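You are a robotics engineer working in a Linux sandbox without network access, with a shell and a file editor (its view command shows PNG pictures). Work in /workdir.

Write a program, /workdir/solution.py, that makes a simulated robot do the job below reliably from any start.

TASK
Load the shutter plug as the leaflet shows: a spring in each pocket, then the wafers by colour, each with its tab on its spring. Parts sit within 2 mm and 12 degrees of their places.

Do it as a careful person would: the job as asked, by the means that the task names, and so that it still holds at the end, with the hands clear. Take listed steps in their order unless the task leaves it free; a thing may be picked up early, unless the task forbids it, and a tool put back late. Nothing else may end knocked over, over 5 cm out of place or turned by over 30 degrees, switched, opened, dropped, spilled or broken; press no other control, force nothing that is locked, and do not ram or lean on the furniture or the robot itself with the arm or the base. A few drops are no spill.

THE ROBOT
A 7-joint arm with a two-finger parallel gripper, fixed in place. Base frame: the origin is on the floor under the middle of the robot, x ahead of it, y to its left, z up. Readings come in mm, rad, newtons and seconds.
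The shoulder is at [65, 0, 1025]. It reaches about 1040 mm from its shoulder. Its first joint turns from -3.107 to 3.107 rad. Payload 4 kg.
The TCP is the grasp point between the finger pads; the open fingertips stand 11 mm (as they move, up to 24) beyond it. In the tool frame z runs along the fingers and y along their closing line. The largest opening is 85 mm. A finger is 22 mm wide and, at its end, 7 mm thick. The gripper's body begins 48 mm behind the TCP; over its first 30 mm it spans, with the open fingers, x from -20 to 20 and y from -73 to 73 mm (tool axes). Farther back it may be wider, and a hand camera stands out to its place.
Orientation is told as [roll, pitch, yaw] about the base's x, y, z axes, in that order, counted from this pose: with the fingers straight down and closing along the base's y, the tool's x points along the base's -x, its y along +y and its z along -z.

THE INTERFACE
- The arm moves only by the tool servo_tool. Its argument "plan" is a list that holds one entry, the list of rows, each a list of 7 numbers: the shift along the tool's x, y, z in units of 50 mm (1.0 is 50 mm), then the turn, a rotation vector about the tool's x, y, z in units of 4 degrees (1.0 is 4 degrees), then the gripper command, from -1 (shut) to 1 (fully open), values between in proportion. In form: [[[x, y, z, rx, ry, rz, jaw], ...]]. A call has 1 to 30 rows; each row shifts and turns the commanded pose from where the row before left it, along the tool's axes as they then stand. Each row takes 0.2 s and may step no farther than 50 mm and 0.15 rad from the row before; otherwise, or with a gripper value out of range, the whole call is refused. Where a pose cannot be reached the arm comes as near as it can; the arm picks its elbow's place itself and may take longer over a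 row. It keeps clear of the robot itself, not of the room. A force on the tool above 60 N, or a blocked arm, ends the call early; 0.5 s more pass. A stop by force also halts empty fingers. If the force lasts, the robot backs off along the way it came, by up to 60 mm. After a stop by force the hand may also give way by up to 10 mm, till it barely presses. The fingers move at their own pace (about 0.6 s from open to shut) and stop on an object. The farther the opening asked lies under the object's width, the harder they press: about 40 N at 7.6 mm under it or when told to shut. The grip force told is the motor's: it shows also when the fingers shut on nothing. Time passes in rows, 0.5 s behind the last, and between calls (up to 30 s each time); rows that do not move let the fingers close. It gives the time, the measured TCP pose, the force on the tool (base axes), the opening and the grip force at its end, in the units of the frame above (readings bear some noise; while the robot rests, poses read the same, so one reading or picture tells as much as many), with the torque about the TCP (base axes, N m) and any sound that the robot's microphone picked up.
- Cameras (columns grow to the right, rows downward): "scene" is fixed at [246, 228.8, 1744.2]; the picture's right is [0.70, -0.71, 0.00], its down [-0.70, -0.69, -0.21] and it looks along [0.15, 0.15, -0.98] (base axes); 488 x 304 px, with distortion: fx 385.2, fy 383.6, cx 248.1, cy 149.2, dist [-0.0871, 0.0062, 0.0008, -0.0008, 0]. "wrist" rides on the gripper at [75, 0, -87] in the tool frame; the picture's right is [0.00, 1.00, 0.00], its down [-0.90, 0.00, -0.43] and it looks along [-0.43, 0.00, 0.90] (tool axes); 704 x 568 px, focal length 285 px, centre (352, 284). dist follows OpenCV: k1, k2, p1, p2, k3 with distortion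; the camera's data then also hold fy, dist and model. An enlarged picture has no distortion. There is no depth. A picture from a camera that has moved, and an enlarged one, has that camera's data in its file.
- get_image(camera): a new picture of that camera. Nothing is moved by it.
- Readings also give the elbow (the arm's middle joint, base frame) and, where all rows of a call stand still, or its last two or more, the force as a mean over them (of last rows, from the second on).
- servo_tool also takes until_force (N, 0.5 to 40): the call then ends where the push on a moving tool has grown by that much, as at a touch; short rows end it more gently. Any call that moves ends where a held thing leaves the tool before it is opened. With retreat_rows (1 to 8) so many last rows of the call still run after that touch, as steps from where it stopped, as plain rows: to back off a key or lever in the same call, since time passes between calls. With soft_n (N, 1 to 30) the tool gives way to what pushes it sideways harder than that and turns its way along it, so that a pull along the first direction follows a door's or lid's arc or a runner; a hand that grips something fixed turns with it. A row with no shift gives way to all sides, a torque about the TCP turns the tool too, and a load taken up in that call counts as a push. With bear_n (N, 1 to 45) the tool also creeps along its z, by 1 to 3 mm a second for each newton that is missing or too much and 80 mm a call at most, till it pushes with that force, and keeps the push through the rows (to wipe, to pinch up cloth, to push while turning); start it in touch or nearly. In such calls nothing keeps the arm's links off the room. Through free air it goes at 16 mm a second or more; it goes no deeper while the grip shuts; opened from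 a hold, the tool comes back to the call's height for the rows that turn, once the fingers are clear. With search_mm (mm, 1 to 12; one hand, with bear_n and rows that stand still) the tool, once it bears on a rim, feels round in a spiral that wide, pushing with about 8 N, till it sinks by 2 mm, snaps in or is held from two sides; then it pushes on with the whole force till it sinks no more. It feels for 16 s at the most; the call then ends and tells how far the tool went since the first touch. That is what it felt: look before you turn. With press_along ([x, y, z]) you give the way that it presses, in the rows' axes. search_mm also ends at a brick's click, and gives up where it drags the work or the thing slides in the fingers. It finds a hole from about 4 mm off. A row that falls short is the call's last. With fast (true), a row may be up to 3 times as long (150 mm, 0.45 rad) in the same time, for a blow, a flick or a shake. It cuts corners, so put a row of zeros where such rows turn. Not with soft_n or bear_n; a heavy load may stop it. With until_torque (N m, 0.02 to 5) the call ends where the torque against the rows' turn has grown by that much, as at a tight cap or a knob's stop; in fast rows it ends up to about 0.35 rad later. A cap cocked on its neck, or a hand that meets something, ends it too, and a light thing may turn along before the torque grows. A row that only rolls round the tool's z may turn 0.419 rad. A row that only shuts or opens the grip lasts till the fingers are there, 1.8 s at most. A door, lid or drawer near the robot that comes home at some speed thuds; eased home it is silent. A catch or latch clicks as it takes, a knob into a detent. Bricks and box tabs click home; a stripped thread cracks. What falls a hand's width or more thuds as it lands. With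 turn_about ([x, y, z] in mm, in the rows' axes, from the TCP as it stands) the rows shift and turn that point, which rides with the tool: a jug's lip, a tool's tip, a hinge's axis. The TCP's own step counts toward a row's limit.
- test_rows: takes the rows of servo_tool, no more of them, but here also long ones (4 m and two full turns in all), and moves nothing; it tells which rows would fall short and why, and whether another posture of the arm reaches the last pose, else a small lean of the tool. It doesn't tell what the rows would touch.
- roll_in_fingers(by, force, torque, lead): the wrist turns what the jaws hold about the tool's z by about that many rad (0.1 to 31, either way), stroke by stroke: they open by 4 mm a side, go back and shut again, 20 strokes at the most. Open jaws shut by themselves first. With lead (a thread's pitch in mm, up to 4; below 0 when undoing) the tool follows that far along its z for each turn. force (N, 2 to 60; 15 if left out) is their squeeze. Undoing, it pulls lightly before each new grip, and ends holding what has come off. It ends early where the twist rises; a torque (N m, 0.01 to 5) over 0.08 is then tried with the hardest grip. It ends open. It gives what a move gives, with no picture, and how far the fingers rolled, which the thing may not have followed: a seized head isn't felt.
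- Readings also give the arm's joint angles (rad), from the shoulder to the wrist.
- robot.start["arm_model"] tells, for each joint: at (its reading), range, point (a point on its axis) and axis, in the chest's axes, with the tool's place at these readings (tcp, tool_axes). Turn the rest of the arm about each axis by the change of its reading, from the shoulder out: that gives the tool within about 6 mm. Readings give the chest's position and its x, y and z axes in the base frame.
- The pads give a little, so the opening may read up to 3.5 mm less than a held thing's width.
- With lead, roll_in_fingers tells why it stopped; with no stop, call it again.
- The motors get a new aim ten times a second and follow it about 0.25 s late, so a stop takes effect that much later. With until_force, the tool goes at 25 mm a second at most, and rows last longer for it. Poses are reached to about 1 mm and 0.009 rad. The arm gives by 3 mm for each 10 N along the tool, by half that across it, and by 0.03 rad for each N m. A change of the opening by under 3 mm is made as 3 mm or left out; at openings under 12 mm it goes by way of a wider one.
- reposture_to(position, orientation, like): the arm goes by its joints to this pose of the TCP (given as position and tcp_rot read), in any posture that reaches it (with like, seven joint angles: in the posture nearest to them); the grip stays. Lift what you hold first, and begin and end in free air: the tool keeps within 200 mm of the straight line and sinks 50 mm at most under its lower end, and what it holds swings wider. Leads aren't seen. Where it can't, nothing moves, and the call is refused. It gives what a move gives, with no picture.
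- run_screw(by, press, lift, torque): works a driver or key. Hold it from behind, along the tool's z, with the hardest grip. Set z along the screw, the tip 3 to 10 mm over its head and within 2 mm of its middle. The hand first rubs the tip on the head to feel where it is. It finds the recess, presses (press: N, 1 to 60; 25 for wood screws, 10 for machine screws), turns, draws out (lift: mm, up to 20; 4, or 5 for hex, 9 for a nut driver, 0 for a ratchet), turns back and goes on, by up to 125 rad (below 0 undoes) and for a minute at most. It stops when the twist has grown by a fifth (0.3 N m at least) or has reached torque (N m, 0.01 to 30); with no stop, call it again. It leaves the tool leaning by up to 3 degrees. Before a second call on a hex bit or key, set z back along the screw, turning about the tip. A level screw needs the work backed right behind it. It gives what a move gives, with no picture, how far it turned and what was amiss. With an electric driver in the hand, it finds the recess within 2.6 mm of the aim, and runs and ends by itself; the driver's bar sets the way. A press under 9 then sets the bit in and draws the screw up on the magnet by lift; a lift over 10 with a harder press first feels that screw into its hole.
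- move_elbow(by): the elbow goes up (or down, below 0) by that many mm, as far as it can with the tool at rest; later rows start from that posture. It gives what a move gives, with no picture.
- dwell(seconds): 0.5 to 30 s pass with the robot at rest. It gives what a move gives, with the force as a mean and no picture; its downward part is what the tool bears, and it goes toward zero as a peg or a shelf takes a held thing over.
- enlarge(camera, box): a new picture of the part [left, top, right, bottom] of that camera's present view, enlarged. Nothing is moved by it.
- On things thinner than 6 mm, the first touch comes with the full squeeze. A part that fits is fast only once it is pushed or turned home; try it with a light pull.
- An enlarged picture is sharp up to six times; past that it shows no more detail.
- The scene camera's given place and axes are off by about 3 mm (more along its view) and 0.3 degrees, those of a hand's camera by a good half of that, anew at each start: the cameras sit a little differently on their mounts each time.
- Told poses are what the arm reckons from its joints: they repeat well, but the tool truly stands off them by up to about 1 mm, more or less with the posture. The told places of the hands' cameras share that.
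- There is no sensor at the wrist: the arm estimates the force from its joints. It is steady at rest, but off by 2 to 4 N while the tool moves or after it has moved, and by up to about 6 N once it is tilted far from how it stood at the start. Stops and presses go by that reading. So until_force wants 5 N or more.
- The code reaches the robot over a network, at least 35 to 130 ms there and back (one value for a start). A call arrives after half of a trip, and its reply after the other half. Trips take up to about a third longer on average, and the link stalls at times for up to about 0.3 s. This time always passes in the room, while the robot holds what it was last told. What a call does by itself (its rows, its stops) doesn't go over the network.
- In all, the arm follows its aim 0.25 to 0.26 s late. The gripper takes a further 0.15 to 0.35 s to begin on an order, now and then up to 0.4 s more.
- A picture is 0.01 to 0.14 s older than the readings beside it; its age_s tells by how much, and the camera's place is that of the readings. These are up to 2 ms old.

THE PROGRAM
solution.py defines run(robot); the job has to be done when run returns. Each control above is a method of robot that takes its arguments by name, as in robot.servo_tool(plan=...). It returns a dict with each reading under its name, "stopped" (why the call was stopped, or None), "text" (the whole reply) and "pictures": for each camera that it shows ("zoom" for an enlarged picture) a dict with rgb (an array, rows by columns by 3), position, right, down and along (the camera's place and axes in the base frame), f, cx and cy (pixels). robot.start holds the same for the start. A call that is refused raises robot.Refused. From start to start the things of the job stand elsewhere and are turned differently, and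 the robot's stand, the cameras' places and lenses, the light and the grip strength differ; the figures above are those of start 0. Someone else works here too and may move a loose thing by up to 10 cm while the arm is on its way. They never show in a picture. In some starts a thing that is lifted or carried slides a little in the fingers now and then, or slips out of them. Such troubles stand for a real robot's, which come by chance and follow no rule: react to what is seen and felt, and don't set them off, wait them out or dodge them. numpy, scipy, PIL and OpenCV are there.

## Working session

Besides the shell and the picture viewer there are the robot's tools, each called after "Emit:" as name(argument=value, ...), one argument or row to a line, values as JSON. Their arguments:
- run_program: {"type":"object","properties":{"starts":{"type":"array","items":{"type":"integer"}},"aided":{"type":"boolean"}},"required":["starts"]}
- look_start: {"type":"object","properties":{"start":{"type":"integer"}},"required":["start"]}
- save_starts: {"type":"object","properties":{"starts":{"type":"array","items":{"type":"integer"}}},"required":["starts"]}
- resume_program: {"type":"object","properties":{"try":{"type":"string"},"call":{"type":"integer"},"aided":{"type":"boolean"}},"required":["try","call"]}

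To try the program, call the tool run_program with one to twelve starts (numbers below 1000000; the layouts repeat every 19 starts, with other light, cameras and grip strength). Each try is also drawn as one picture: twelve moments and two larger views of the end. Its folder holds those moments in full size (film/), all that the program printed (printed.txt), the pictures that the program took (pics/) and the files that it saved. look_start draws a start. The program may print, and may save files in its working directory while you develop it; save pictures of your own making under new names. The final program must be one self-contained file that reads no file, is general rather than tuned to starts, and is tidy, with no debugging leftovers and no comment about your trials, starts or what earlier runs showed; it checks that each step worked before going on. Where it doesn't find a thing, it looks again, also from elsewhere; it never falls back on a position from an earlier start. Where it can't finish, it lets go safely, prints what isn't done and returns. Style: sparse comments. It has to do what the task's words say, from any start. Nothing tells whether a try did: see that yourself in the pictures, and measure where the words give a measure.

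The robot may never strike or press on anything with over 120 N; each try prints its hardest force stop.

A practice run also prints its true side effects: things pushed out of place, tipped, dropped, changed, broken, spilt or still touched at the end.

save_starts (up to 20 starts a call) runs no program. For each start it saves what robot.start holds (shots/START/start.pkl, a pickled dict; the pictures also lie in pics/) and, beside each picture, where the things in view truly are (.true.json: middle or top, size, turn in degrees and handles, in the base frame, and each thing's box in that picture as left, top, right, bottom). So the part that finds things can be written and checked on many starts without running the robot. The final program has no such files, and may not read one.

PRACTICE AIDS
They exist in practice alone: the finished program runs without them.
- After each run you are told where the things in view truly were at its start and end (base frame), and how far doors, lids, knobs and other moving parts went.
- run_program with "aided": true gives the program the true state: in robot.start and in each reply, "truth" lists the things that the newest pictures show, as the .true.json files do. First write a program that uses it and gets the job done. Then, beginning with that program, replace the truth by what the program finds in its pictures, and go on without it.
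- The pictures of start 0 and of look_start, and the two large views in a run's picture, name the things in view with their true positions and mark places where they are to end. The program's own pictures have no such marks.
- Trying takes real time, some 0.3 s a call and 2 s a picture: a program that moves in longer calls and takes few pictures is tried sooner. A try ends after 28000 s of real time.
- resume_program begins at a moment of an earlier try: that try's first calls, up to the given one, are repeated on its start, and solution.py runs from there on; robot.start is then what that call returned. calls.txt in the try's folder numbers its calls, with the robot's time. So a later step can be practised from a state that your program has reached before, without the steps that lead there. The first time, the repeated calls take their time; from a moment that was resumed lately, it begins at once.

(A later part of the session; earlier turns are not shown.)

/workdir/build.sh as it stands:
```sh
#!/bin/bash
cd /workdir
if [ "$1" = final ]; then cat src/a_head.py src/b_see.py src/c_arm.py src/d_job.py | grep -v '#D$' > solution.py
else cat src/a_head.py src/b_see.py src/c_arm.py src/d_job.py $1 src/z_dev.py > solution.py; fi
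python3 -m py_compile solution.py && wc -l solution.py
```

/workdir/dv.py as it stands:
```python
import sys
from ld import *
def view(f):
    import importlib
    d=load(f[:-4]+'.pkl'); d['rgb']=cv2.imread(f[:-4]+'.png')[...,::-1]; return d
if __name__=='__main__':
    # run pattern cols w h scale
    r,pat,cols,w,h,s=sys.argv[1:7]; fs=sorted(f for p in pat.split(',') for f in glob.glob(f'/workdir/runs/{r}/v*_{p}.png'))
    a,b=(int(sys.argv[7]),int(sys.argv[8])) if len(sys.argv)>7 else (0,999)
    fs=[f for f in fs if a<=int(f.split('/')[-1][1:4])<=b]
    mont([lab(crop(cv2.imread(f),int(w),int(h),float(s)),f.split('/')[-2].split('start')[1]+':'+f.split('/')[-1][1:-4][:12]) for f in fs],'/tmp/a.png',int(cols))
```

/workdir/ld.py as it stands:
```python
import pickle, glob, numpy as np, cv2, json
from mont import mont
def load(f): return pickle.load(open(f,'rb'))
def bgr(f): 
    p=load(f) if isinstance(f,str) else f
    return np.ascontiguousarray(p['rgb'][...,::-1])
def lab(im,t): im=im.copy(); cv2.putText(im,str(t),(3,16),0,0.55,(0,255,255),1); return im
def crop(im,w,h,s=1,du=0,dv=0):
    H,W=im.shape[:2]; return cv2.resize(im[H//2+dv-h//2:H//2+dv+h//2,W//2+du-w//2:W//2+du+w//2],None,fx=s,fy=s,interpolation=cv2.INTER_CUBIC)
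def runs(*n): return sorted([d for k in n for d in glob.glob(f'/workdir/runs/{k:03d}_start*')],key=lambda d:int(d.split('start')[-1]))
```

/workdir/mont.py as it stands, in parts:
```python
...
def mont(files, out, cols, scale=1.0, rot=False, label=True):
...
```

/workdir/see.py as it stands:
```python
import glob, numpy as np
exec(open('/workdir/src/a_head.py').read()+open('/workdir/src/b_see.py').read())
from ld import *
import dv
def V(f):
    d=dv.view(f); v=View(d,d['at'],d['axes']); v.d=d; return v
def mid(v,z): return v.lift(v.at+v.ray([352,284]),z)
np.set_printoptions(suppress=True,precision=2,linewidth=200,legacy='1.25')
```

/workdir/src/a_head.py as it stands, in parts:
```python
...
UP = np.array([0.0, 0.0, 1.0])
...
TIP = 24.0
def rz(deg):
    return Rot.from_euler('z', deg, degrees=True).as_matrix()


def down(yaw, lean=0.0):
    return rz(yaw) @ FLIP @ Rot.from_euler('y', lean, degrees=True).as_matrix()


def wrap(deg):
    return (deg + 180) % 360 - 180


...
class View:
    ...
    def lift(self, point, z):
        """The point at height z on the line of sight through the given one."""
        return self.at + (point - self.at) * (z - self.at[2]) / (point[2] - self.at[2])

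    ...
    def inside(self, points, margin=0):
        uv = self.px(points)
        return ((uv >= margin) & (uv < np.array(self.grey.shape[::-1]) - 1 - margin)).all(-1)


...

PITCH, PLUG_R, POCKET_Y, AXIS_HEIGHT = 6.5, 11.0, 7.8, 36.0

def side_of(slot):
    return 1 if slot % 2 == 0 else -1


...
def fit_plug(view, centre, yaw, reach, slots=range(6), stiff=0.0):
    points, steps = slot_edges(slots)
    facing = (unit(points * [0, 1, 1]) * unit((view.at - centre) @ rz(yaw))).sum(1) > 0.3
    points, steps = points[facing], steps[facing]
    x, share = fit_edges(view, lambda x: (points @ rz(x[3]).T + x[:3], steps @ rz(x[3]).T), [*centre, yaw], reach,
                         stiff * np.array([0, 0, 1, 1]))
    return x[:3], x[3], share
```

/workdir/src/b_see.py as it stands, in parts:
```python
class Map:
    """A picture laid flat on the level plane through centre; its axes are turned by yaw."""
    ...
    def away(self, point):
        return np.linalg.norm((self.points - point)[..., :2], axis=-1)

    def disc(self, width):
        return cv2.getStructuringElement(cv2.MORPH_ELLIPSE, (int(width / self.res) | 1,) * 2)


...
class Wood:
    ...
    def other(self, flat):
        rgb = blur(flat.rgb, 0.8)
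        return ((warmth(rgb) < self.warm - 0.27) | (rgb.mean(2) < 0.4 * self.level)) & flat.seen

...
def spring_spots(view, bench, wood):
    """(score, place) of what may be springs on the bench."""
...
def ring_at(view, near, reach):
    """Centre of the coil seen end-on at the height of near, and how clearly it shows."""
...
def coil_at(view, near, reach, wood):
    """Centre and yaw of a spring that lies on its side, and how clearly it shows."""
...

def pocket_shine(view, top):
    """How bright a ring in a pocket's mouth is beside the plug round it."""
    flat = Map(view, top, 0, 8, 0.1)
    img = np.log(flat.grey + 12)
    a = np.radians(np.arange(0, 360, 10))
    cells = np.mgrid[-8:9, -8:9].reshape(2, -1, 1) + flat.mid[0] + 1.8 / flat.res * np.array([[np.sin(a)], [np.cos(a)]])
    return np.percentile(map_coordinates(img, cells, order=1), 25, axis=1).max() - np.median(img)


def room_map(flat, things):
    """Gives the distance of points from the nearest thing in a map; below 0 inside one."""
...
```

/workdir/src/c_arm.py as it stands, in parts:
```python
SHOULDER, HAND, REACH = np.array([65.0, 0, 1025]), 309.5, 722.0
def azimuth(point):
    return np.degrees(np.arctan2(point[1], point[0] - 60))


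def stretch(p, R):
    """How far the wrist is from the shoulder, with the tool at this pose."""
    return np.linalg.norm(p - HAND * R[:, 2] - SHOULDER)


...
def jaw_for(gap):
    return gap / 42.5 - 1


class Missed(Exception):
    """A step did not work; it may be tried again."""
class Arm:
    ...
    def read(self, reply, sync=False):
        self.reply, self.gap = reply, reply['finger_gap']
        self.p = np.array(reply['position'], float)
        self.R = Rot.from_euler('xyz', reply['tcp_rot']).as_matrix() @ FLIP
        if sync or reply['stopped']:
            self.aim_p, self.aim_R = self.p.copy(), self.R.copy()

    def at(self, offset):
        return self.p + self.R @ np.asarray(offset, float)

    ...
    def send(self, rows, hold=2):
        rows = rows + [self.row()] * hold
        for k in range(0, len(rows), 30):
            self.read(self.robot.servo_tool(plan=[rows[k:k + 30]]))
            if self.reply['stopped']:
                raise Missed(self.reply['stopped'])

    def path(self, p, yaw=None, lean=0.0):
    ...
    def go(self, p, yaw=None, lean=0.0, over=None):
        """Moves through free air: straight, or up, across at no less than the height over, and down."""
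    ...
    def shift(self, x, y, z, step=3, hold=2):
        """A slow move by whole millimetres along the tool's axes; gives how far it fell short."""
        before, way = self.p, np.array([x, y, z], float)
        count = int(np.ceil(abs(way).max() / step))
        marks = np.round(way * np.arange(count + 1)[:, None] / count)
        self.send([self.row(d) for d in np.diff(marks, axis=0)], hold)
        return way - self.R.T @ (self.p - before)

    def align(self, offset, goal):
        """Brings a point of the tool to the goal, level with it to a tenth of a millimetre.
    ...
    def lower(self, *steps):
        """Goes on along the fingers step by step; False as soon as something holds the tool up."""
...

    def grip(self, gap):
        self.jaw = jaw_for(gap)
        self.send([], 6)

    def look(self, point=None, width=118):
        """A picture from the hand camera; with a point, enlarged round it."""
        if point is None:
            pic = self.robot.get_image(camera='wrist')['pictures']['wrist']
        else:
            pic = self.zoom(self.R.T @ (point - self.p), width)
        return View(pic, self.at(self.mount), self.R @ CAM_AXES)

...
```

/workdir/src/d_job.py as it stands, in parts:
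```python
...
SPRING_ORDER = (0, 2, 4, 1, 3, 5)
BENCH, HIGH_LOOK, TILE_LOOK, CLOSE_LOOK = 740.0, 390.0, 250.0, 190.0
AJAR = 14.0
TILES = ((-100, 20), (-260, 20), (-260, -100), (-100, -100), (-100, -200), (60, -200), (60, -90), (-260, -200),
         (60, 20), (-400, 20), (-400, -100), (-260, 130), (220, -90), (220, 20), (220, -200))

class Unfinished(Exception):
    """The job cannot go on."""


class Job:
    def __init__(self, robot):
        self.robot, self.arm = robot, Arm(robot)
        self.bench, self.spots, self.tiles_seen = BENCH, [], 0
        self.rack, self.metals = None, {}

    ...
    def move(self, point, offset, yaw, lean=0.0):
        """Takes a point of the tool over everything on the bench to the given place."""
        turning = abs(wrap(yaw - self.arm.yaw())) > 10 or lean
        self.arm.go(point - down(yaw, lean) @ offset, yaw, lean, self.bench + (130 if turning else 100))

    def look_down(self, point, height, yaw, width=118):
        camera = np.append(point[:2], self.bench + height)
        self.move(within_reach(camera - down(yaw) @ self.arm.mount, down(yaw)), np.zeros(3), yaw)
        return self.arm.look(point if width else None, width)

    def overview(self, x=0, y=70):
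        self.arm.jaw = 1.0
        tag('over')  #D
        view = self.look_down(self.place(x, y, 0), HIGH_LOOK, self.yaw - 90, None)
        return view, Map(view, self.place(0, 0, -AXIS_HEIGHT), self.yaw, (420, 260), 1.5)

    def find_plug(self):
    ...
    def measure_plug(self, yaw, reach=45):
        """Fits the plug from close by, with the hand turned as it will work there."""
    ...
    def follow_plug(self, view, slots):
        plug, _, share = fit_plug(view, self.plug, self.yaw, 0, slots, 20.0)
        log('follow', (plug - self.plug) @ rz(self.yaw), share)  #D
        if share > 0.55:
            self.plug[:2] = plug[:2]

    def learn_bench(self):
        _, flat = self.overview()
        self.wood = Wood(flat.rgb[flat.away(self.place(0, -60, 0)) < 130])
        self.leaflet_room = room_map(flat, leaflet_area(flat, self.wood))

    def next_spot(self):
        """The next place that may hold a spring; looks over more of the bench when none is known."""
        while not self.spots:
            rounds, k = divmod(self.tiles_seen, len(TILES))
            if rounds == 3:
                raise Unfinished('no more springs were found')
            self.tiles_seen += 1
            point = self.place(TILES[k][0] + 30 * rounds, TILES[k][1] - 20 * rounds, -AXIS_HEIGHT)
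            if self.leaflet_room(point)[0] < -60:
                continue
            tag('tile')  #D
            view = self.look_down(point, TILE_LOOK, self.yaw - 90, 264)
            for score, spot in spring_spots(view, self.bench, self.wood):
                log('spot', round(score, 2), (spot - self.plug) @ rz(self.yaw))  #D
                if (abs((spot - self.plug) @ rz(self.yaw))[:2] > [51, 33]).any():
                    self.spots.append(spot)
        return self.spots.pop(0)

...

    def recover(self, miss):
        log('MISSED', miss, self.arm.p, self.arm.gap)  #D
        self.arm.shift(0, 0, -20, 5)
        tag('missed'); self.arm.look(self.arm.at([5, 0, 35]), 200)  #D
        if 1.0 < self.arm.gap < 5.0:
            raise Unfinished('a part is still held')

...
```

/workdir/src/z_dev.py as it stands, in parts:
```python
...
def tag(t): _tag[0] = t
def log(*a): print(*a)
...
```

View /tmp/a.png

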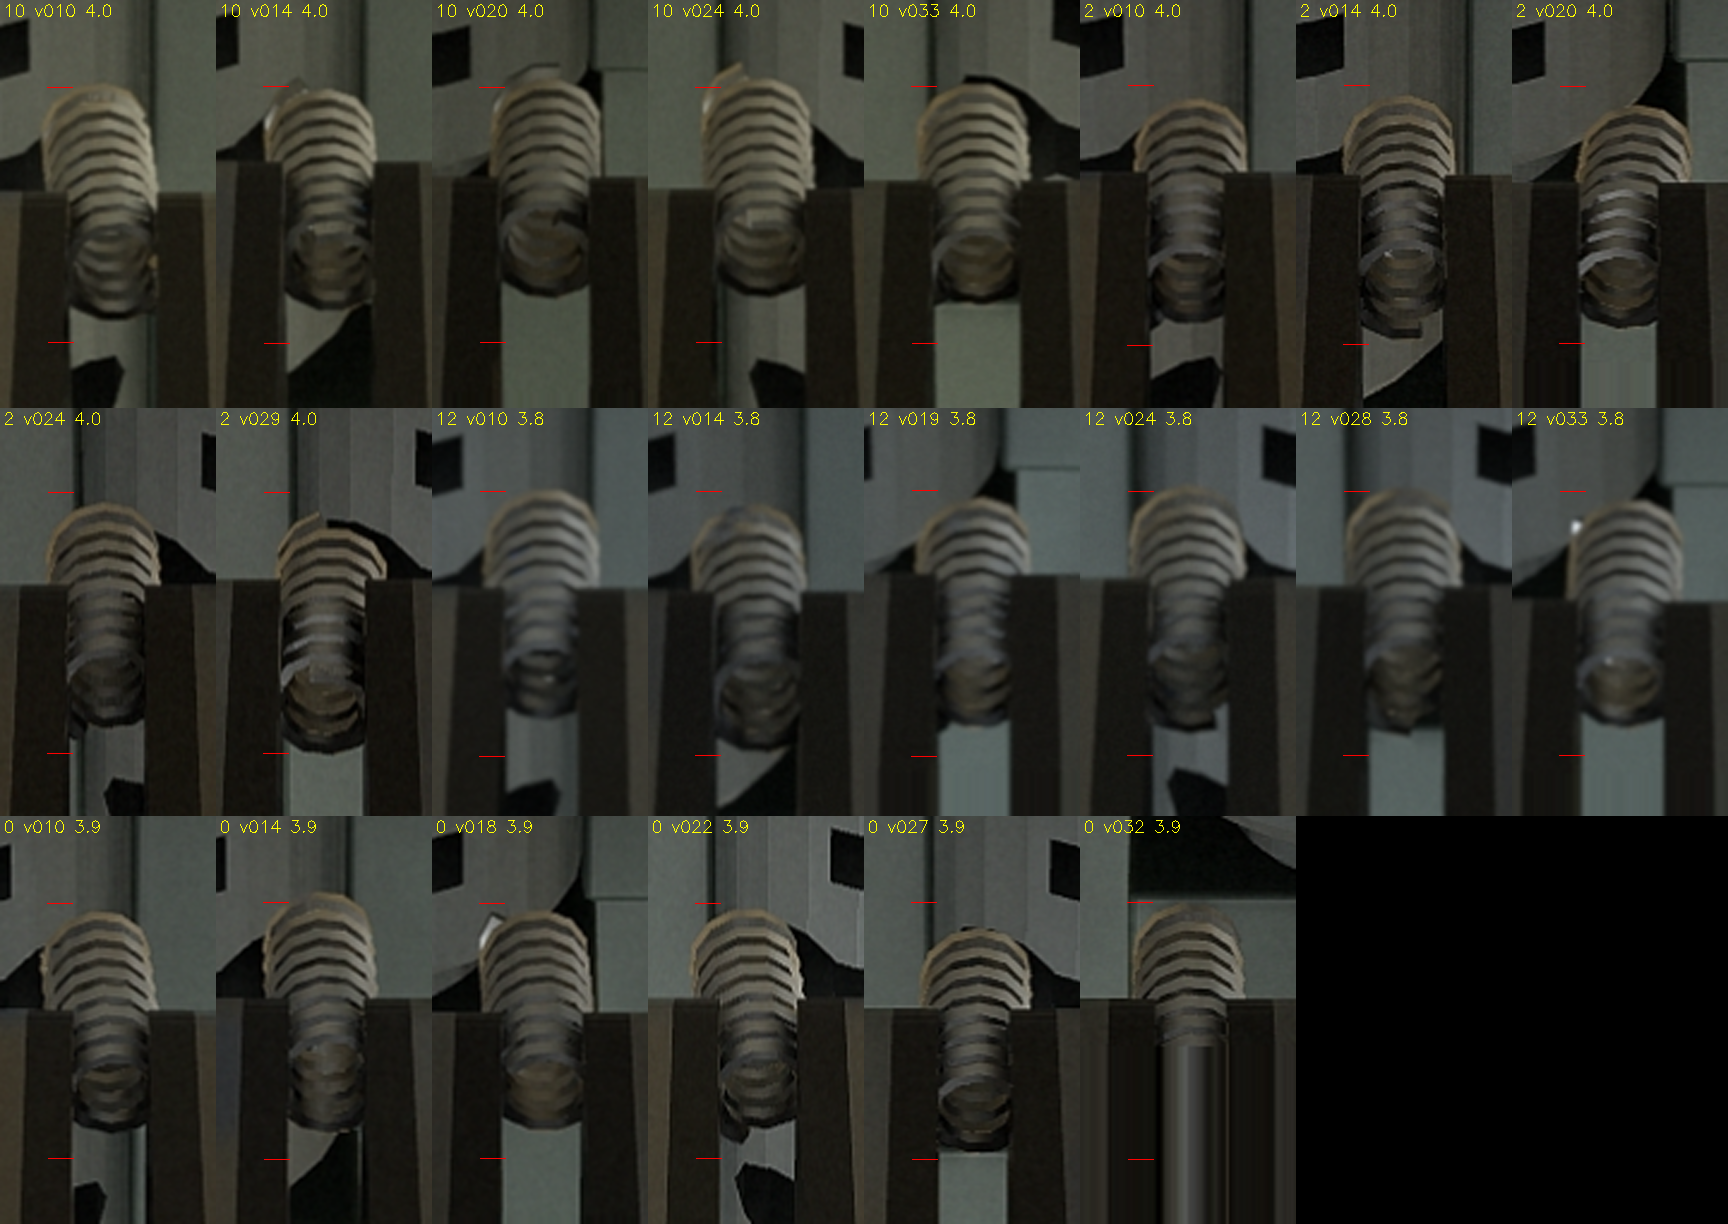

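```bash
cd /workdir; for s in 10 2 12; do echo == $s; grep -B1 -E "^ring" runs/024_start$s/log.txt | grep -v "^--" | paste - - | awk '{ if ($NF>0.025) print }' | cut -c1-170 | tail -12; done; cat > /tmp/t.py <<'E'
import sys,re; sys.path.insert(0,'/workdir')
from see import *
for r in (10,2,12,0,4,7):
    L=open(f'/workdir/runs/024_start{r}/log.txt').read()
    fits=re.findall(r'fit \(array\(\[(.*?)\]\), (\S+),',L)[:2]
    plug=np.mean([np.array(f[0].split(','),float) for f in fits],0); yaw=np.mean([float(f[1]) for f in fits])
    for f in sorted(glob.glob(f'/workdir/runs/024_start{r}/v*_check.png'))[-3:]:
        v=V(f); p,y,sh=fit_plug(v,plug,yaw,15,stiff=20.)
        tops=[p+rz(y)@[(s-2.5)*PITCH,side_of(s)*POCKET_Y,7.4] for s in range(6)]
        R=[ring_at(v,t,0.9) for t in tops]
        print(r,f[-14:-10],np.array([x[1] for x in R]),np.array([pocket_shine(v,t+1.8*UP) for t in tops]), np.array([np.linalg.norm(x[0]-t) for x,t in zip(R,tops)]))
E
python3 /tmp/t.py
```

```text
== 10
      [v008_spring t=26.4]	ring [-174.97    6.31  -25.8 ] 0.8091253 coil [375.54 517.31 743.08] 45 0.037212781608104706
      [v012_spring t=75.8]	ring [-64.63 -54.9  -25.8 ] 0.7725959 coil [409.41 392.78 743.08] 69 0.03774363920092583
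      [v018_spring t=128.0]	ring [-241.56  -95.03  -25.8 ] 0.7594112 coil [259.77 491.67 743.08] 0 0.037095364183187485
      [v022_spring t=171.4]	ring [-202.38 -111.58  -25.8 ] 0.91528666 coil [272.55 449.37 743.08] 90 0.03820446878671646
      [v027_spring t=216.8]	ring [ -68.7  -118.06  -25.8 ] 0.8099724 coil [365.32 356.16 743.08] 45 0.03832387179136276
      [v031_spring t=243.1]	ring [-137.55 -116.92  -25.8 ] 0.87701315 coil [318.13 403.26 743.08] 0 0.036638293415308
      [v061_spring t=355.7]	ring [ 15.59  60.31 -25.8 ] 0.00152421 coil [546.21 418.26 743.08] 27 0.08414211869239807
      [v065_spring t=365.7]	ring [ -67.29 -125.25  -25.8 ] -0.0019540787 coil [358.6  344.19 743.08] 63 0.10770699381828308
      [v078_spring t=399.7]	ring [ 15.34  60.13 -25.8 ] 0.0035811663 coil [545.94 418.49 743.08] 27 0.08762598782777786
      [v079_spring t=402.0]	ring [165.73   0.31 -25.8 ] -0.18202901 coil [612.39 272.57 743.08] 48 0.027940597385168076
      [v097_spring t=447.5]	ring [ -63.78 -129.47  -25.8 ] -0.051664352 coil [358.16 343.96 743.08] 63 0.10735204070806503
== 2
      [v008_spring t=28.4]	ring [-121.07   19.53  -25.8 ] 0.7473688 coil [420.12 559.78 742.66] 0 0.03513138368725777
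      [v012_spring t=64.3]	ring [-172.95   52.2   -25.8 ] 0.6377984 coil [409.8  616.45 742.66] 90 0.03551831096410751
      [v018_spring t=109.9]	ring [-247.9  -87.8  -25.8] 0.8121242 coil [261.04 574.47 742.66] 9 0.03620623052120209
      [v022_spring t=151.8]	ring [-229.    -84.56  -25.8 ] 0.70695615 coil [270.88 560.07 742.66] 45 0.033914003521203995
      [v027_spring t=197.8]	ring [-123.98  -85.87  -25.8 ] 0.7684454 coil [346.85 484.15 742.66] 90 0.03401670977473259
      [v031_spring t=241.6]	ring [-157.26  -73.62  -25.8 ] 0.7340253 coil [331.88 516.31 742.66] 90 0.035375695675611496
      [v043_spring t=288.7]	ring [138.63  53.81 -25.8 ] 0.0059500933 coil [631.01 400.45 742.66] 21 0.02825426124036312
      [v057_spring t=324.2]	ring [-167.38  -64.25  -25.8 ] 0.0041823387 coil [331.95 527.27 742.66] 90 0.09373140335083008
      [v059_spring t=329.3]	ring [-167.36  -64.05  -25.8 ] 0.014905095 coil [331.87 527.37 742.66] 90 0.10292249917984009
      [v061_spring t=334.0]	ring [-161.26  -71.42  -25.8 ] 0.03845644 coil [332.2  527.59 742.66] 90 0.10184793919324875
      [v063_spring t=339.1]	ring [-161.13  -67.88  -25.8 ] -0.036835194 coil [332.14 527.37 742.66] 90 0.09508586674928665
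      [v087_spring t=400.9]	ring [-167.47  -63.82  -25.8 ] 0.014529705 coil [332.04 527.46 742.66] 90 0.10122129321098328
== 12
      [v008_spring t=24.6]	ring [-175.46    4.96  -25.8 ] 0.8165891 coil [409.33 481.25 741.99] 45 0.04004569724202156
      [v012_spring t=66.5]	ring [-146.15  -64.01  -25.8 ] 0.8611493 coil [382.63 411.35 741.99] 135 0.04264938831329346
      [v017_spring t=113.5]	ring [-315.01  -28.45  -25.8 ] 0.75721884 coil [290.7  557.32 741.99] 0 0.040583111345767975
      [v022_spring t=161.9]	ring [-258.49 -105.1   -25.8 ] 0.6968212 coil [272.73 459.91 741.99] 90 0.0395440049469471
      [v026_spring t=207.8]	ring [-221.86 -106.36  -25.8 ] 0.7934543 coil [298.92 433.42 741.99] 102 0.040713097900152206
      [v031_spring t=253.0]	ring [-123.41  -98.37  -25.8 ] 0.87570167 coil [370.91 375.01 741.99] 135 0.038601841777563095
      [v049_spring t=329.2]	ring [ 12.71  37.14 -25.8 ] -0.07320511 coil [566.74 374.87 741.99] 39 0.09275158494710922
      [v062_spring t=361.6]	ring [ 12.81  36.55 -25.8 ] -0.13072824 coil [566.64 374.48 741.99] 39 0.08783265948295593
      [v063_spring t=363.1]	ring [ 12.63  43.19 -25.8 ] -0.13213003 coil [566.64 374.69 741.99] 39 0.09557706862688065
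      [v082_spring t=406.4]	ring [ 12.68  37.05 -25.8 ] -0.08708584 coil [566.55 374.73 741.99] 39 0.09359779953956604
      [v095_spring t=439.9]	ring [ 12.48  36.98 -25.8 ] -0.10186565 coil [566.66 374.95 741.99] 39 0.09411266446113586
10 v025 [ 0.29  0.45  0.64  0.06  0.01 -0.09] [ 0.15  0.01  0.28 -0.79  0.09 -0.83] [0.48 0.51 0.43 0.85 0.85 0.85]
10 v030 [ 0.26  0.44  0.76  0.03 -0.04 -0.08] [ 0.12  0.01  0.26 -0.77  0.09 -0.83] [0.48 0.51 0.33 0.85 0.85 0.85]
10 v034 [ 0.4   0.35  0.73  0.64  0.06 -0.1 ] [ 0.11  0.08  0.28  0.23 -0.68 -0.82] [0.41 0.51 0.33 0.41 0.85 0.85]
2 v025 [ 0.62  0.82  0.39  0.07  0.4  -0.05] [ 0.11  0.09  0.03 -0.81  0.12 -0.81] [0.34 0.18 0.43 0.85 0.58 0.89]
2 v030 [ 0.61  0.68  0.21  0.79  0.46 -0.1 ] [ 0.17  0.1  -0.01  0.05  0.04 -0.83] [0.34 0.47 0.51 0.08 0.54 0.89]
2 v034 [ 0.59  0.8   0.2   0.77  0.45 -0.07] [ 0.17  0.1   0.    0.04  0.05 -0.82] [0.34 0.47 0.51 0.08 0.54 0.89]
12 v025 [ 0.78  0.76  0.75  0.07 -0.02 -0.08] [ 0.36  0.24  0.27 -0.83  0.2  -0.87] [0.23 0.61 0.41 0.87 0.85 0.87]
12 v029 [ 0.7   0.57  0.65  0.49  0.07 -0.07] [ 0.33  0.21  0.22  0.27 -0.6  -0.85] [0.23 0.64 0.48 0.36 0.85 0.89]
12 v034 [-0.58  0.64 -0.09 -0.46 -0.31 -0.11] [-0.23  0.02 -0.76 -0.23 -0.45 -0.74] [0.87 0.87 0.89 0.85 0.87 0.88]
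0 v023 [ 0.71  0.67  0.55  0.04  0.53 -0.13] [ 0.17  0.01 -0.01 -0.82  0.1  -0.82] [0.29 0.41 0.24 0.85 0.62 0.85]
0 v029 [ 0.75  0.66  0.57  0.36  0.64 -0.11] [ 0.22  0.03 -0.08  0.06  0.12 -0.85] [0.29 0.41 0.24 0.4  0.62 0.85]
0 v033 [0.61 0.66 0.64 0.39 0.63 0.79] [ 0.22 -0.    0.03 -0.03  0.07  0.18] [0.36 0.41 0.24 0.4  0.62 0.24]
4 v025 [ 0.59  0.9   0.83  0.05  0.66 -0.06] [ 0.09  0.22  0.24 -0.89  0.12 -0.84] [0.41 0.11 0.25 0.85 0.23 0.89]
4 v030 [ 0.44  0.81  0.74  0.47  0.7  -0.05] [ 0.11  0.24  0.23  0.27  0.19 -0.85] [0.43 0.18 0.25 0.47 0.18 0.89]
4 v034 [0.44 0.78 0.77 0.64 0.69 0.31] [0.12 0.21 0.22 0.2  0.18 0.2 ] [0.43 0.18 0.18 0.43 0.11 0.34]
7 v025 [ 0.72  0.68  0.66  0.08  0.6  -0.14] [ 0.3   0.14  0.21 -0.74  0.12 -0.79] [0.43 0.41 0.34 0.85 0.4  0.89]
7 v030 [ 0.92  0.77  0.66  0.73  0.39 -0.09] [ 0.31  0.2   0.28  0.18  0.14 -0.76] [0.36 0.41 0.29 0.24 0.47 0.85]
7 v034 [0.85 0.68 0.69 0.71 0.6  0.74] [0.34 0.17 0.27 0.25 0.1  0.2 ] [0.4  0.41 0.29 0.24 0.4  0.49]
```

```bash
cd /workdir; cat > /tmp/t.py <<'E'
import sys,re; sys.path.insert(0,'/workdir')
from see import *
v=V(sorted(glob.glob('/workdir/runs/024_start0/v*_over.png'))[0])
L=open(f'/workdir/runs/024_start12/log.txt').read()
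plug=np.array([530.3,354.15,776.]); yaw=-45.08
ims=[]
for f in sorted(glob.glob('/workdir/runs/024_start12/v*_tile.png')):
    v=V(f); c=(v.at-plug)@rz(yaw)
    if v.inside(plug+np.array([[-50,-35,-30],[50,35,-30],[50,-35,-30],[-50,35,-30]])@rz(yaw).T).all():
        m=Map(v,plug-28*UP,yaw,(65,50),0.2); im=m.rgb[::-1,:,::-1].astype(np.uint8).copy()
        for x in range(-60,61,10): cv2.line(im,(int(325+x*5),0),(int(325+x*5),12),(0,0,255),1)
        for y in range(-40,41,10): cv2.line(im,(0,int(250-y*5)),(12,int(250-y*5)),(0,0,255),1)
        ims.append(lab(im,str(c.round())))
mont(ims[:4],'/tmp/a.png',2)
E
python3 /tmp/t.py
```

```text
Traceback (most recent call last):
  File "/tmp/t.py", line 14, in <module>
    mont(ims[:4],'/tmp/a.png',2)
    ~~~~^^^^^^^^^^^^^^^^^^^^^^^^
  File "/workdir/mont.py", line 6, in mont
    h=max(i.shape[0] for i in ims); w=max(i.shape[1] for i in ims)
ValueError: max() iterable argument is empty
```

View /tmp/a.png

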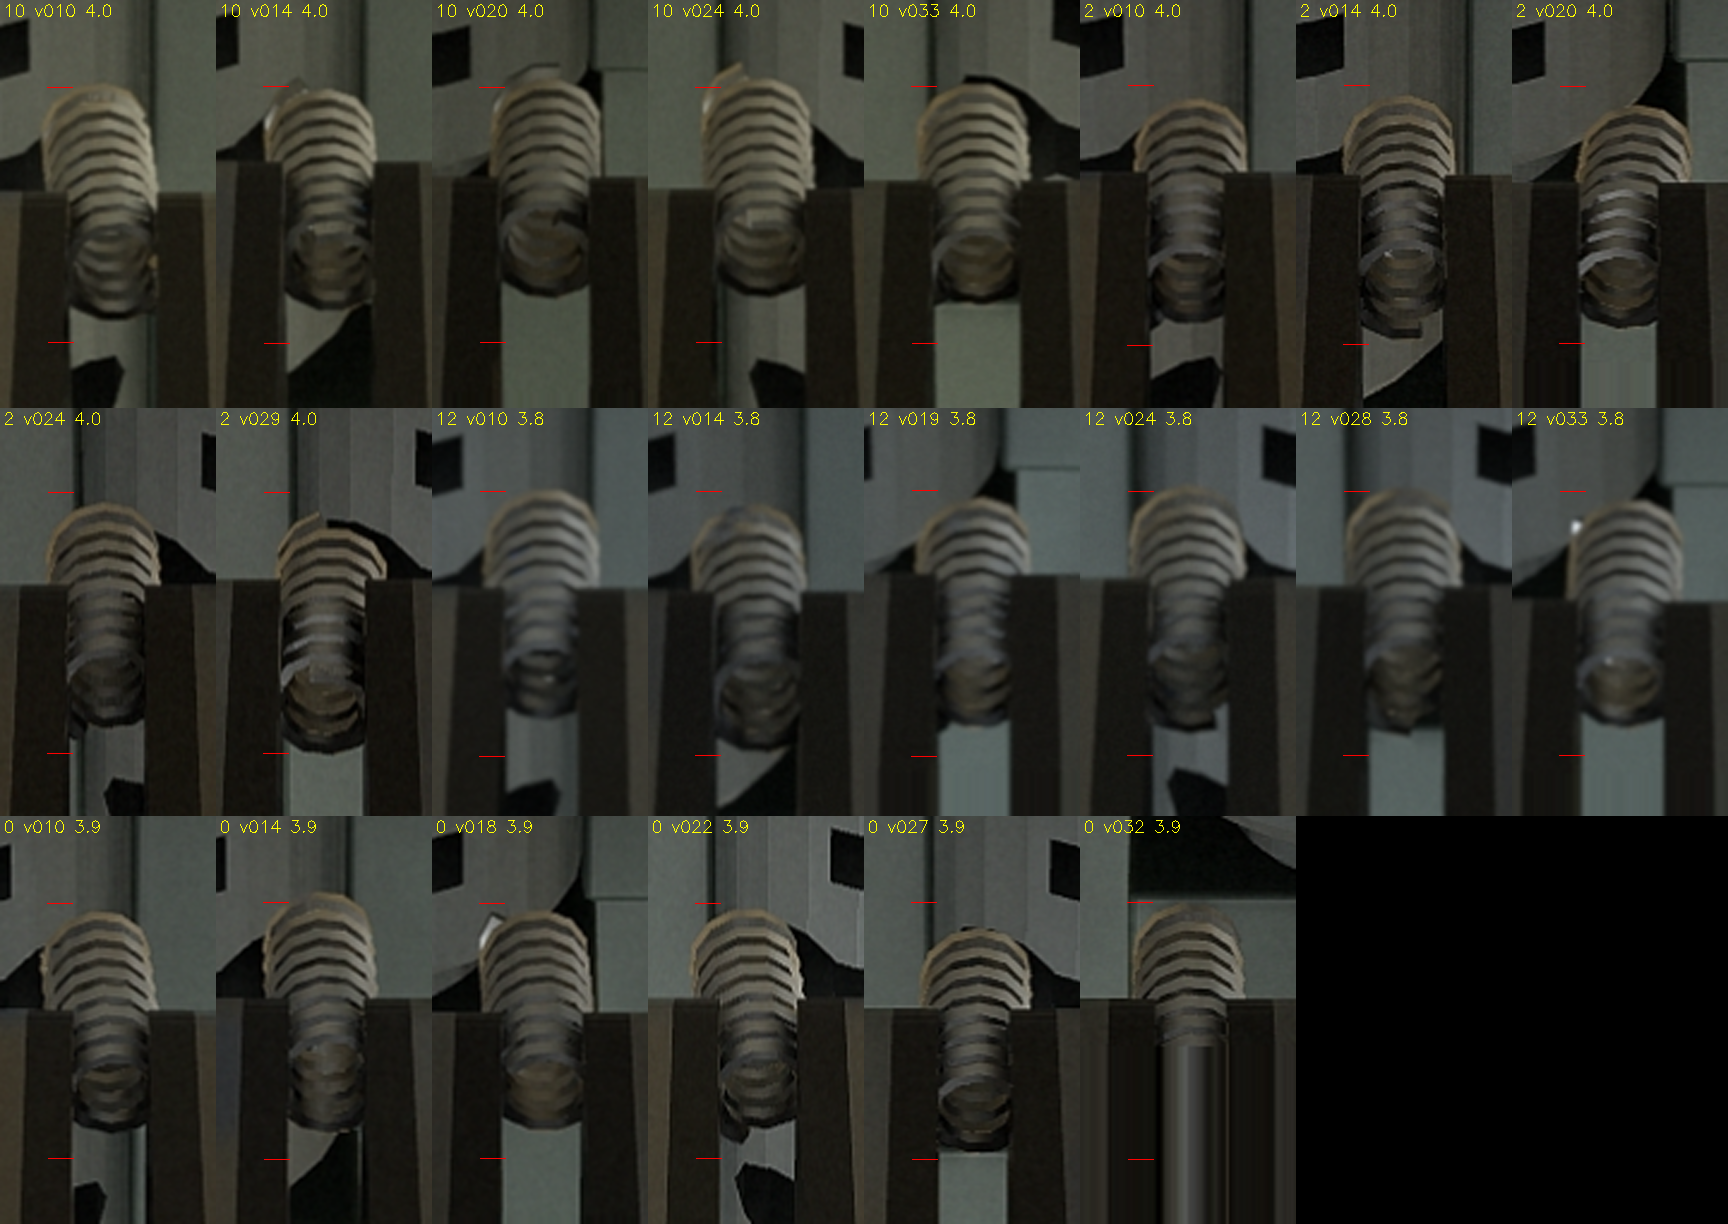

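```bash
cd /workdir; sed -i 's/if v.inside(plug+np.array.*$/if v.inside(plug[None]-28*UP,110).all():/' /tmp/t.py; sed -i "s/mont(ims\[:4\],'\/tmp\/a.png',2)/print(len(ims)); mont(ims[:2],'\/tmp\/b.png',2)/" /tmp/t.py; python3 /tmp/t.py
```

```text
2
```

View /tmp/b.png

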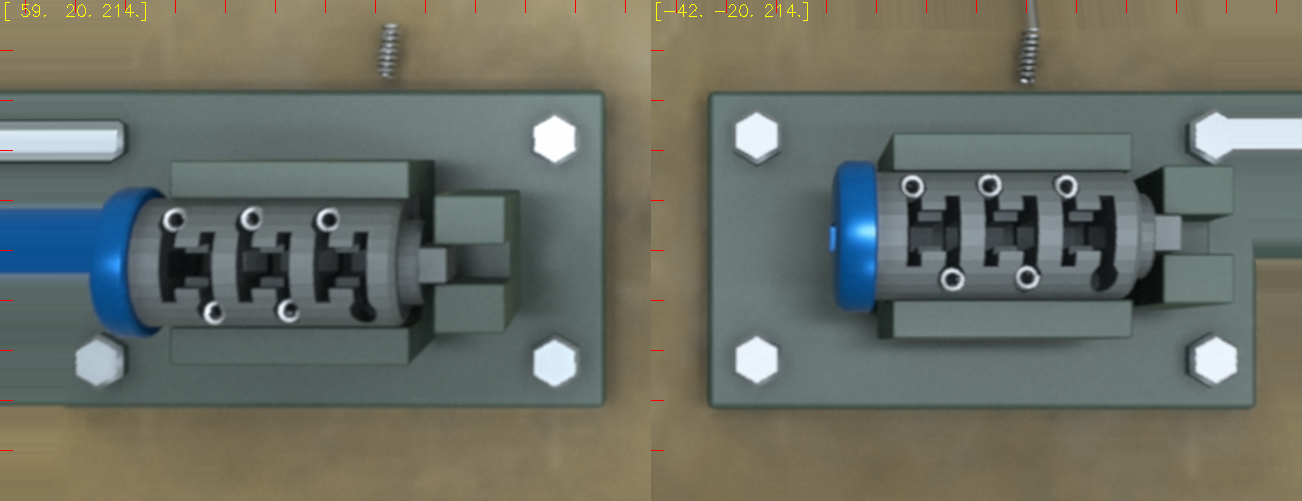

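```bash
cd /workdir; python3 - <<'E'
def sub(f,a,b,n=1):
    s=open(f).read(); assert s.count(a)>=1,(f,a); open(f,'w').write(s.replace(a,b,n))
sub('src/b_see.py','''def pocket_shine(''','''def spring_at(view, floor, reach, wood):
    """(middle of its top, None) of a standing spring, (middle, yaw) of a lying one, or None."""
    top, clear = ring_at(view, floor + SPRING_TOP * UP, reach)
    middle, yaw, score = coil_at(view, floor + 2 * UP, reach, wood)
    log('ring', top, round(clear, 2), 'coil', middle, yaw, round(score, 3))  #D
    if clear > 0.3:
        return top, None
    return (middle, yaw) if score > 0.06 else None


def height_of(view, point, other_view, other_point):
    """The height at which two lines of sight pass each other."""
    rays = np.array([point - view.at, other_view.at - other_point]).T
    return (view.at + rays[:, 0] * np.linalg.lstsq(rays, other_view.at - view.at, rcond=None)[0][0])[2]


def pocket_shine(''')
sub('src/a_head.py',"PITCH, PLUG_R, POCKET_Y, AXIS_HEIGHT = 6.5, 11.0, 7.8, 36.0","PITCH, PLUG_R, POCKET_Y, AXIS_HEIGHT, SPRING_TOP = 6.5, 11.0, 7.8, 36.0, 10.2")
sub('src/c_arm.py','''    def grip(self, gap):''','''    def touch(self, step, most):
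        """Goes on by equal steps, most mm at most, till something holds the tool up; then eases off."""
        short, length = 0.0, np.linalg.norm(step)
        for _ in range(int(most / length)):
            short += self.shift(*step) @ step / length
            log('touch', round(short, 1), self.p, self.reply['contact_force'])  #D
            if short > 1.2:
                return self.send(self.path(self.p))
        raise Missed('nothing was touched')

    def grip(self, gap):''')
s=open('src/d_job.py').read()
a=s.index("    def next_spot"); b=s.index("    def recover(self")
s=s[:a]+'''    def survey(self, point):
        """Notes the places round a point that may hold a spring."""
        tag('tile')  #D
        view = self.look_down(point, TILE_LOOK, self.yaw - 90, 264)
        for score, spot in spring_spots(view, self.bench, self.wood):
            log('spot', round(score, 2), (spot - self.plug) @ rz(self.yaw))  #D
            known = any(np.linalg.norm((spot - other)[:2]) < 10 for other in self.spots + self.awkward)
            if not known and not self.on_cradle(view.lift(spot, self.plug[2] + 8)):
                self.spots.append(spot)

    def on_cradle(self, points):
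        return (abs((points - self.place(6.5, 0, 0)) @ rz(self.yaw)[:, :2]) < [35.5, 18]).all(-1)

    def sight(self, spot, detect, height):
        """Finds a part from above: (view, point, yaw, floor), or None. Its point is this height over its floor."""
        self.arm.jaw = jaw_for(AJAR)
        floor = np.append(spot[:2], self.bench)
        tag('sight')  #D
        view = self.look_down(floor, CLOSE_LOOK, self.yaw - 90)
        found = detect(view, floor)
        if found is None:
            return None
        point, yaw = found
        if self.wood.other(Map(view, point, 0, 12, 0.4)).mean() > 0.45:
            tag('sight2')  #D
            aside = self.look_down(point, CLOSE_LOOK, self.yaw - 90, aside=35)
            again = detect(aside, np.append(point[:2], self.bench))
            if again:
                rise = height_of(view, point, aside, again[0]) - point[2]
                log('rise', rise)  #D
                if 4 < rise < 45:
                    return view, view.lift(point, point[2] + rise), yaw, self.bench + rise
        return view, point, yaw, self.bench

    def sight_spring(self, spot):
        return self.sight(spot, lambda view, floor: spring_at(view, floor, 11, self.wood), 0)

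    def best_grip(self, view, point, floor, grips):
        """Of the grips (yaw, the part's x in the tool, half the hand's width), the one with most room, and that room."""
        flat = Map(view, np.append(point[:2], floor), 0, 40, 0.25)
        things = self.on_cradle(flat.points)
        if floor == self.bench:
            things |= cv2.morphologyEx(self.wood.other(flat).astype(np.uint8), cv2.MORPH_OPEN, flat.disc(6)) > 0
        for spot in self.spots + self.awkward:
            things |= flat.away(spot) < 4
        room = room_map(flat, things & (flat.away(point) > 3))
        rated = []
        for yaw, x, half in grips:
            hand = np.array([(u - x, v, 0) for u in range(-11, 12, 2) for v in np.linspace(-half, half, 15)])
            if self.leaflet_room(point + down(yaw) @ [100 - x, 0, 0])[0] > -25:
                rated.append((min(room(point + hand @ down(yaw).T).min(), 4), (yaw, x, half)))
        if not rated:
            raise Missed('the leaflet is in the way')
        return max(rated, key=lambda r: r[0] - 0.004 * abs(wrap(r[1][0] - self.yaw)) - 0.02 * abs(r[1][1]))

    def free_place(self):
        """A clear place on the bench, and a yaw at which the hand can lean over there."""
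        _, flat = self.overview(0, -20)
        things = cv2.morphologyEx(self.wood.other(flat).astype(np.uint8), cv2.MORPH_OPEN, flat.disc(8)) > 0
        for spot in self.spots + self.awkward:
            things |= flat.away(spot) < 4
        room = room_map(flat, things | ~flat.seen)
        hand = np.array([(u, v, 0) for u in range(-130, 21, 10) for v in (-20, 0, 20)])
        places = [(self.place(x, y, -AXIS_HEIGHT), self.yaw + turn) for x in range(-160, 161, 20)
                  for y in range(-200, -50, 15) for turn in (0, 180)]
        return max(places, key=lambda place: min(room(place[0] + hand @ down(place[1]).T).min(), 30)
                   - 0.03 * np.linalg.norm(place[0] - self.place(0, -90, -AXIS_HEIGHT)))

    def check_hold(self, width, slack=0.8):
        if abs(self.arm.gap - width) > slack:
            raise Missed('the fingers do not hold the part')

    def take_standing(self, view, top, floor, lean=0.0):
        """Takes up a standing spring by its top; gives its foot's place in the tool."""
        arm, foot = self.arm, top - SPRING_TOP * UP
        yaws = azimuth(top) + np.arange(165, 196, 3) if lean else self.yaw + np.arange(0, 360, 3)
        room, (yaw, _, _) = self.best_grip(view, top, floor, [(yaw, 7.5, 15) for yaw in yaws])
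        log('grip', room, yaw, lean)  #D
        back = 4 if room < 2.5 else 0
        offset = np.array([np.clip(8.5 - room, 7.5, 9.3) + back, 0, TIP - 4.5 + SPRING_TOP - 11])
        up = -down(yaw, lean)[:, 2]
        self.move(top + 20 * up, offset, yaw, lean)
        arm.align(offset, top + 16 * up)
        if not arm.lower(6, 10):
            raise Missed('something is in the way of the fingers')
        if back:
            arm.shift(back, 0, 0)
        held = arm.R.T @ (foot - arm.p) * [1, 0, 1]
        arm.grip(0)
        log('held', held, arm.gap)  #D
        self.check_hold(4.0)
        arm.shift(0, 0, -15, 5, 0)
        return held

    def set_down(self, place, held, yaw, lean=0.0, over=True):
        """Sets what is held on the bench, with the tool's point held at that place, and lets go."""
        arm, R = self.arm, down(yaw, lean)
        if over:
            self.move(place + 25 * UP, held, yaw, lean)
        arm.go(place + 25 * UP - R @ held, yaw, lean)
        arm.go(place + 6 * UP - R @ held)
        tag('down'); arm.look(arm.at(held), 160)  #D
        arm.touch(np.round(-2.2 * R[2]), 14)
        log('set down', arm.at(held) - place)  #D
        arm.grip(arm.gap + 10)
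        arm.shift(0, 0, -25, 5)

    def lay_out(self, view, middle, yaw, floor, size, place, heading):
        """Moves a lying part of size (length, width) to a place, with its length along the hand's heading."""
        arm = self.arm
        grips = [(yaw + 90 * k, x * (size[k % 2] / 2 + 9), size[1 - k % 2] / 2 + 17)
                 for k in range(4) for x in (0, 0.4, -0.4, 0.75, -0.75)]
        room, (turn, x, half) = self.best_grip(view, middle, floor, grips)
        log('flat grip', room, turn - yaw, x, half)  #D
        width, held = 2 * half - 34, np.array([x, 0, TIP])
        arm.jaw = jaw_for(max(width + 8, AJAR))
        under = np.append(middle[:2], floor)
        self.move(under + 18 * UP, held, turn)
        arm.align(held, under + 12 * UP)
        if not arm.lower(7):
            raise Missed('something is in the way of the fingers')
        arm.touch((0, 0, 2), 12)
        tag('flat'); arm.look(arm.at(held), 160)  #D
        arm.grip(max(width - 5, 0))
        log('flat held', arm.gap, arm.at(held) - under)  #D
        self.check_hold(width, 1.8)
        arm.shift(0, 0, -10, 3, 0)
        self.set_down(place, held, heading + turn - yaw)

    def take_by_corner(self, point, heading, width):
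        """Grips a lying part with the hand leaning far over, the fingers' lower corners at a point of the bench."""
        arm = self.arm
        arm.jaw = jaw_for(max(width + 8, AJAR))
        self.move(point + 25 * UP, CORNER, heading, LEAN)
        arm.align(CORNER, point + 12 * UP)
        arm.shift(-7, 0, 4)
        tag('corner'); arm.look(point, 118)  #D
        arm.touch((-2, 0, 1), 12)
        log('corner', (arm.at(CORNER) - point) @ down(heading))  #D
        tag('corner'); arm.look(point, 118)  #D
        arm.grip(max(width - 5, 0))
        tag('corner'); arm.look(point, 118)  #D
        log('corner held', arm.gap)  #D
        self.check_hold(width, 1.8)
        arm.shift(21, 0, -12, 4)

    def set_right(self, spot):
        """Stands a lying, raised or far spring on a clear part of the bench."""
        place, heading = self.free_place()
        log('free', (place - self.plug) @ rz(self.yaw), heading)  #D
        found = self.sight_spring(spot)
        if found is None:
            return
        view, point, yaw, floor = found
        self.spots += [place, spot]
        if yaw is None:
            lean = lean_for(point)
            self.set_down(place, self.take_standing(view, point, floor, lean), self.arm.yaw(), lean)
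            return
        self.lay_out(view, point, yaw, floor, (11, 4), place, heading)
        found = self.sight_spring(place)
        if found is None or found[2] is None:
            return
        heading += (found[2] - heading + 90) % 180 - 90
        middle, R = np.append(found[1][:2], self.bench), down(heading, LEAN)
        self.take_by_corner(middle - 3.3 * down(heading)[:, 0], heading, 4)
        foot = CORNER + R.T @ (8.8 * down(heading)[:, 0] + 2 * UP)
        self.set_down(place, foot, heading, -22, False)

    def fetch_spring(self, wanted):
        """Takes up a spring; those that stand on the bench within easy reach come first."""
        while True:
            if self.spots:
                spot = self.spots.pop(0)
                found = self.sight_spring(spot)
                if found:
                    view, point, yaw, floor = found
                    if yaw is None and floor == self.bench and not lean_for(point):
                        return self.take_standing(view, point, floor)
                    if all(np.linalg.norm(point - other) > 4 for other in self.awkward):
                        self.awkward.append(point)
            elif self.awkward and (len(self.awkward) >= wanted or not self.tiles):
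                self.set_right(self.awkward.pop(0))
            elif self.tiles:
                point = self.place(*self.tiles.pop(0), -AXIS_HEIGHT)
                if self.leaflet_room(point)[0] > -60:
                    self.survey(point)
            else:
                self.rounds += 1
                if self.rounds > 3:
                    raise Unfinished('no more springs were found')
                self.tiles = [(x + 30 * self.rounds, y - 20 * self.rounds) for x, y in TILES]

    def seat_spring(self, slot, held):
        """Lowers the spring just outside its pocket, draws it in against the pocket's wall and lets it down."""
        arm, side = self.arm, side_of(slot)
        goal = lambda: self.place((slot - 2.5) * PITCH, side * (POCKET_Y + 1.4), 13.9)
        self.move(goal() + 14 * UP, held, self.yaw)
        self.check_hold(4.0)
        tag('held')  #D
        self.follow_plug(arm.look(self.place(0, 0, 10), 130), range(6))
        for along in (0, 0.6, -0.6, 1.2, -1.2):
            arm.align(held + [along, 0, 0], goal())
            log('slot', slot, along, (arm.at(held) - self.plug) @ rz(self.yaw))  #D
            if arm.lower(6):
                arm.shift(0, -2 * side, 0)
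                log('drawn', (arm.at(held) - self.plug) @ rz(self.yaw))  #D
                if side * (arm.at(held) - self.plug) @ rz(self.yaw)[:, 1] > POCKET_Y - 0.1:
                    arm.shift(0, -side, 0)
                if arm.lower(3) or arm.at(held)[2] < self.plug[2] + 5.8:
                    log('release', (arm.at(held) - self.plug) @ rz(self.yaw), arm.reply['contact_force'])  #D
                    arm.grip(AJAR)
                    arm.shift(0, 0, -20, 5, 0)
                    return
            log('blocked at', (arm.at(held) - self.plug) @ rz(self.yaw))  #D
            tag('sblock'); arm.look(self.place(0, 0, 10), 130)  #D
            arm.shift(0, 0, -round(goal()[2] - arm.at(held)[2] + 2))
            self.check_hold(4.0)
        raise Missed('the spring does not go into its pocket')

    def pockets(self):
        """For each pocket: 'empty', 'filled', or 'perched' for a spring that has not sunk in."""
        tag('check')  #D
        view = self.look_down(self.place(0, 0, 9), CLOSE_LOOK, self.yaw, 140)
        plug, yaw, share = fit_plug(view, self.plug, self.yaw, 15, stiff=20.0)
        if share < 0.5:
            raise Missed('the plug is not where it was')
        tops = [plug + rz(yaw) @ [(slot - 2.5) * PITCH, side_of(slot) * POCKET_Y, 7.5] for slot in range(6)]
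        log('pockets', share, np.array([pocket_shine(view, top) for top in tops]), np.array([ring_at(view, top, 0.9)[1] for top in tops]))  #D
        return ['empty' if pocket_shine(view, top) < -0.3 else 'filled' if ring_at(view, top, 0.9)[1] > 0.12
                else 'perched' for top in tops]

    def load_springs(self):
        for _ in range(25):
            try:
                states = self.pockets()
                empty = [slot for slot in SPRING_ORDER if states[slot] == 'empty']
                if not empty:
                    return
                self.seat_spring(empty[0], self.fetch_spring(len(empty)))
            except Missed as miss:
                self.recover(miss)
                self.survey(self.arm.p)
        raise Unfinished('not all springs are in their pockets')

'''+s[b:]
s=s.replace("self.bench, self.spots, self.tiles_seen = BENCH, [], 0","self.bench, self.spots, self.awkward, self.tiles, self.rounds = BENCH, [], [], list(TILES), 0")
s=s.replace("AJAR = 14.0\n","AJAR, LEAN, CORNER = 14.0, 60.3, np.array([-11.0, 0, TIP])\n")
s=s.replace('''yaw, width=118):
        camera = np.append(point[:2], self.bench + height)
''','''yaw, width=118, aside=0):
        camera = np.append(point[:2], self.bench + height) + down(yaw) @ [0, aside, 0]
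''')
s=s.replace('''class Unfinished(''','''def lean_for(point):
    """How far the hand has to lean outward to reach a point on the bench."""
    for lean in (0, 10, 20):
        R = down(azimuth(point) + 180, lean)
        if stretch(point - R @ [-8, 0, TIP + 15], R) < REACH + 4:
            return lean
    return 30


class Unfinished(''')
open('src/d_job.py','w').write(s)
E
cat > src/x_lie.py <<'E'

def work(self):
    a = self.arm
    self.find_plug(); self.learn_bench(); self.measure_plug(self.yaw)
    for rep in range(3):
        held = self.fetch_spring(6)
        p = self.place(-30 + 30 * rep, -130, -AXIS_HEIGHT)
        self.move(p + 14 * UP, held, self.yaw + 50 * rep, 35); a.grip(14); a.shift(0, 0, -20, 5)
        keep = self.spots; self.spots = []
        self.survey(p); near = sorted(self.spots, key=lambda s: np.linalg.norm(s - p)); self.spots = []
        try:
            self.set_right(near[0])
            log('RESULT', self.sight_spring(self.spots[0])[1:])
        except Missed as m:
            log('MISSED', m); tag('missed'); a.look(a.at([5, 0, 35]), 200); a.grip(14); a.shift(0, 0, -20, 5)
        self.spots = self.spots[:1] + keep
Job.work = work
E
./build.sh src/x_lie.py
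```

```text
1107 solution.py
```

Emit:
run_program(
  starts=[0,7],
)

```text
start 0: the program ran to its end; ended at 398 s after 227 calls; force stops 0; side effects: none; picture: runs/025_start0/film.png
truly, at the start (base frame, mm): 
truly, at the end (base frame, mm): wafer spring middle [354.0, 578.0, 746.0], turned -155.0 degrees; wafer spring middle [366.0, 417.0, 742.0], turned -163.0 degrees; wafer spring middle [443.0, 518.0, 746.0], turned -73.0 degrees; wafer spring middle [412.0, 499.0, 746.0], turned 137.0 degrees; shutter plug middle [460.0, 424.0, 776.0], turned -45.0 degrees; spring holder middle [318.0, 523.0, 750.0], turned -45.0 degrees; wafer holder middle [608.0, 243.0, 749.0], turned -56.0 degrees; leaflet middle [679.0, 510.0, 873.0], turned -48.0 degrees

start 7: the program ran to its end; ended at 52 s after 31 calls; force stops 0; side effects: lp spring4 is still touched; picture: runs/025_start7/film.png
truly, at the start (base frame, mm): copper wafer middle [476.0, 252.0, 763.0], turned -48.0 degrees; brass wafer middle [401.0, 335.0, 763.0], turned -48.0 degrees; steel wafer middle [438.0, 293.0, 763.0], turned -48.0 degrees; steel wafer middle [420.0, 314.0, 763.0], turned -48.0 degrees; copper wafer middle [457.0, 272.0, 763.0], turned -48.0 degrees; brass wafer middle [382.0, 356.0, 763.0], turned -48.0 degrees; spring holder middle [354.0, 559.0, 750.0], turned -45.0 degrees
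truly, at the end (base frame, mm): wafer spring middle [247.0, 556.0, 746.0], turned 128.0 degrees; wafer spring middle [269.0, 526.0, 746.0], turned 118.0 degrees; wafer spring middle [310.0, 523.0, 746.0], turned 176.0 degrees; wafer spring middle [384.0, 387.0, 863.0], turned 136.0 degrees; wafer spring middle [418.0, 431.0, 746.0], turned 28.0 degrees; wafer holder middle [427.0, 302.0, 749.0], turned -47.0 degrees; shutter plug middle [495.0, 460.0, 776.0], turned -45.0 degrees; spring holder middle [354.0, 559.0, 750.0], turned -45.0 degrees; leaflet middle [669.0, 514.0, 873.0], turned -38.0 degrees
```

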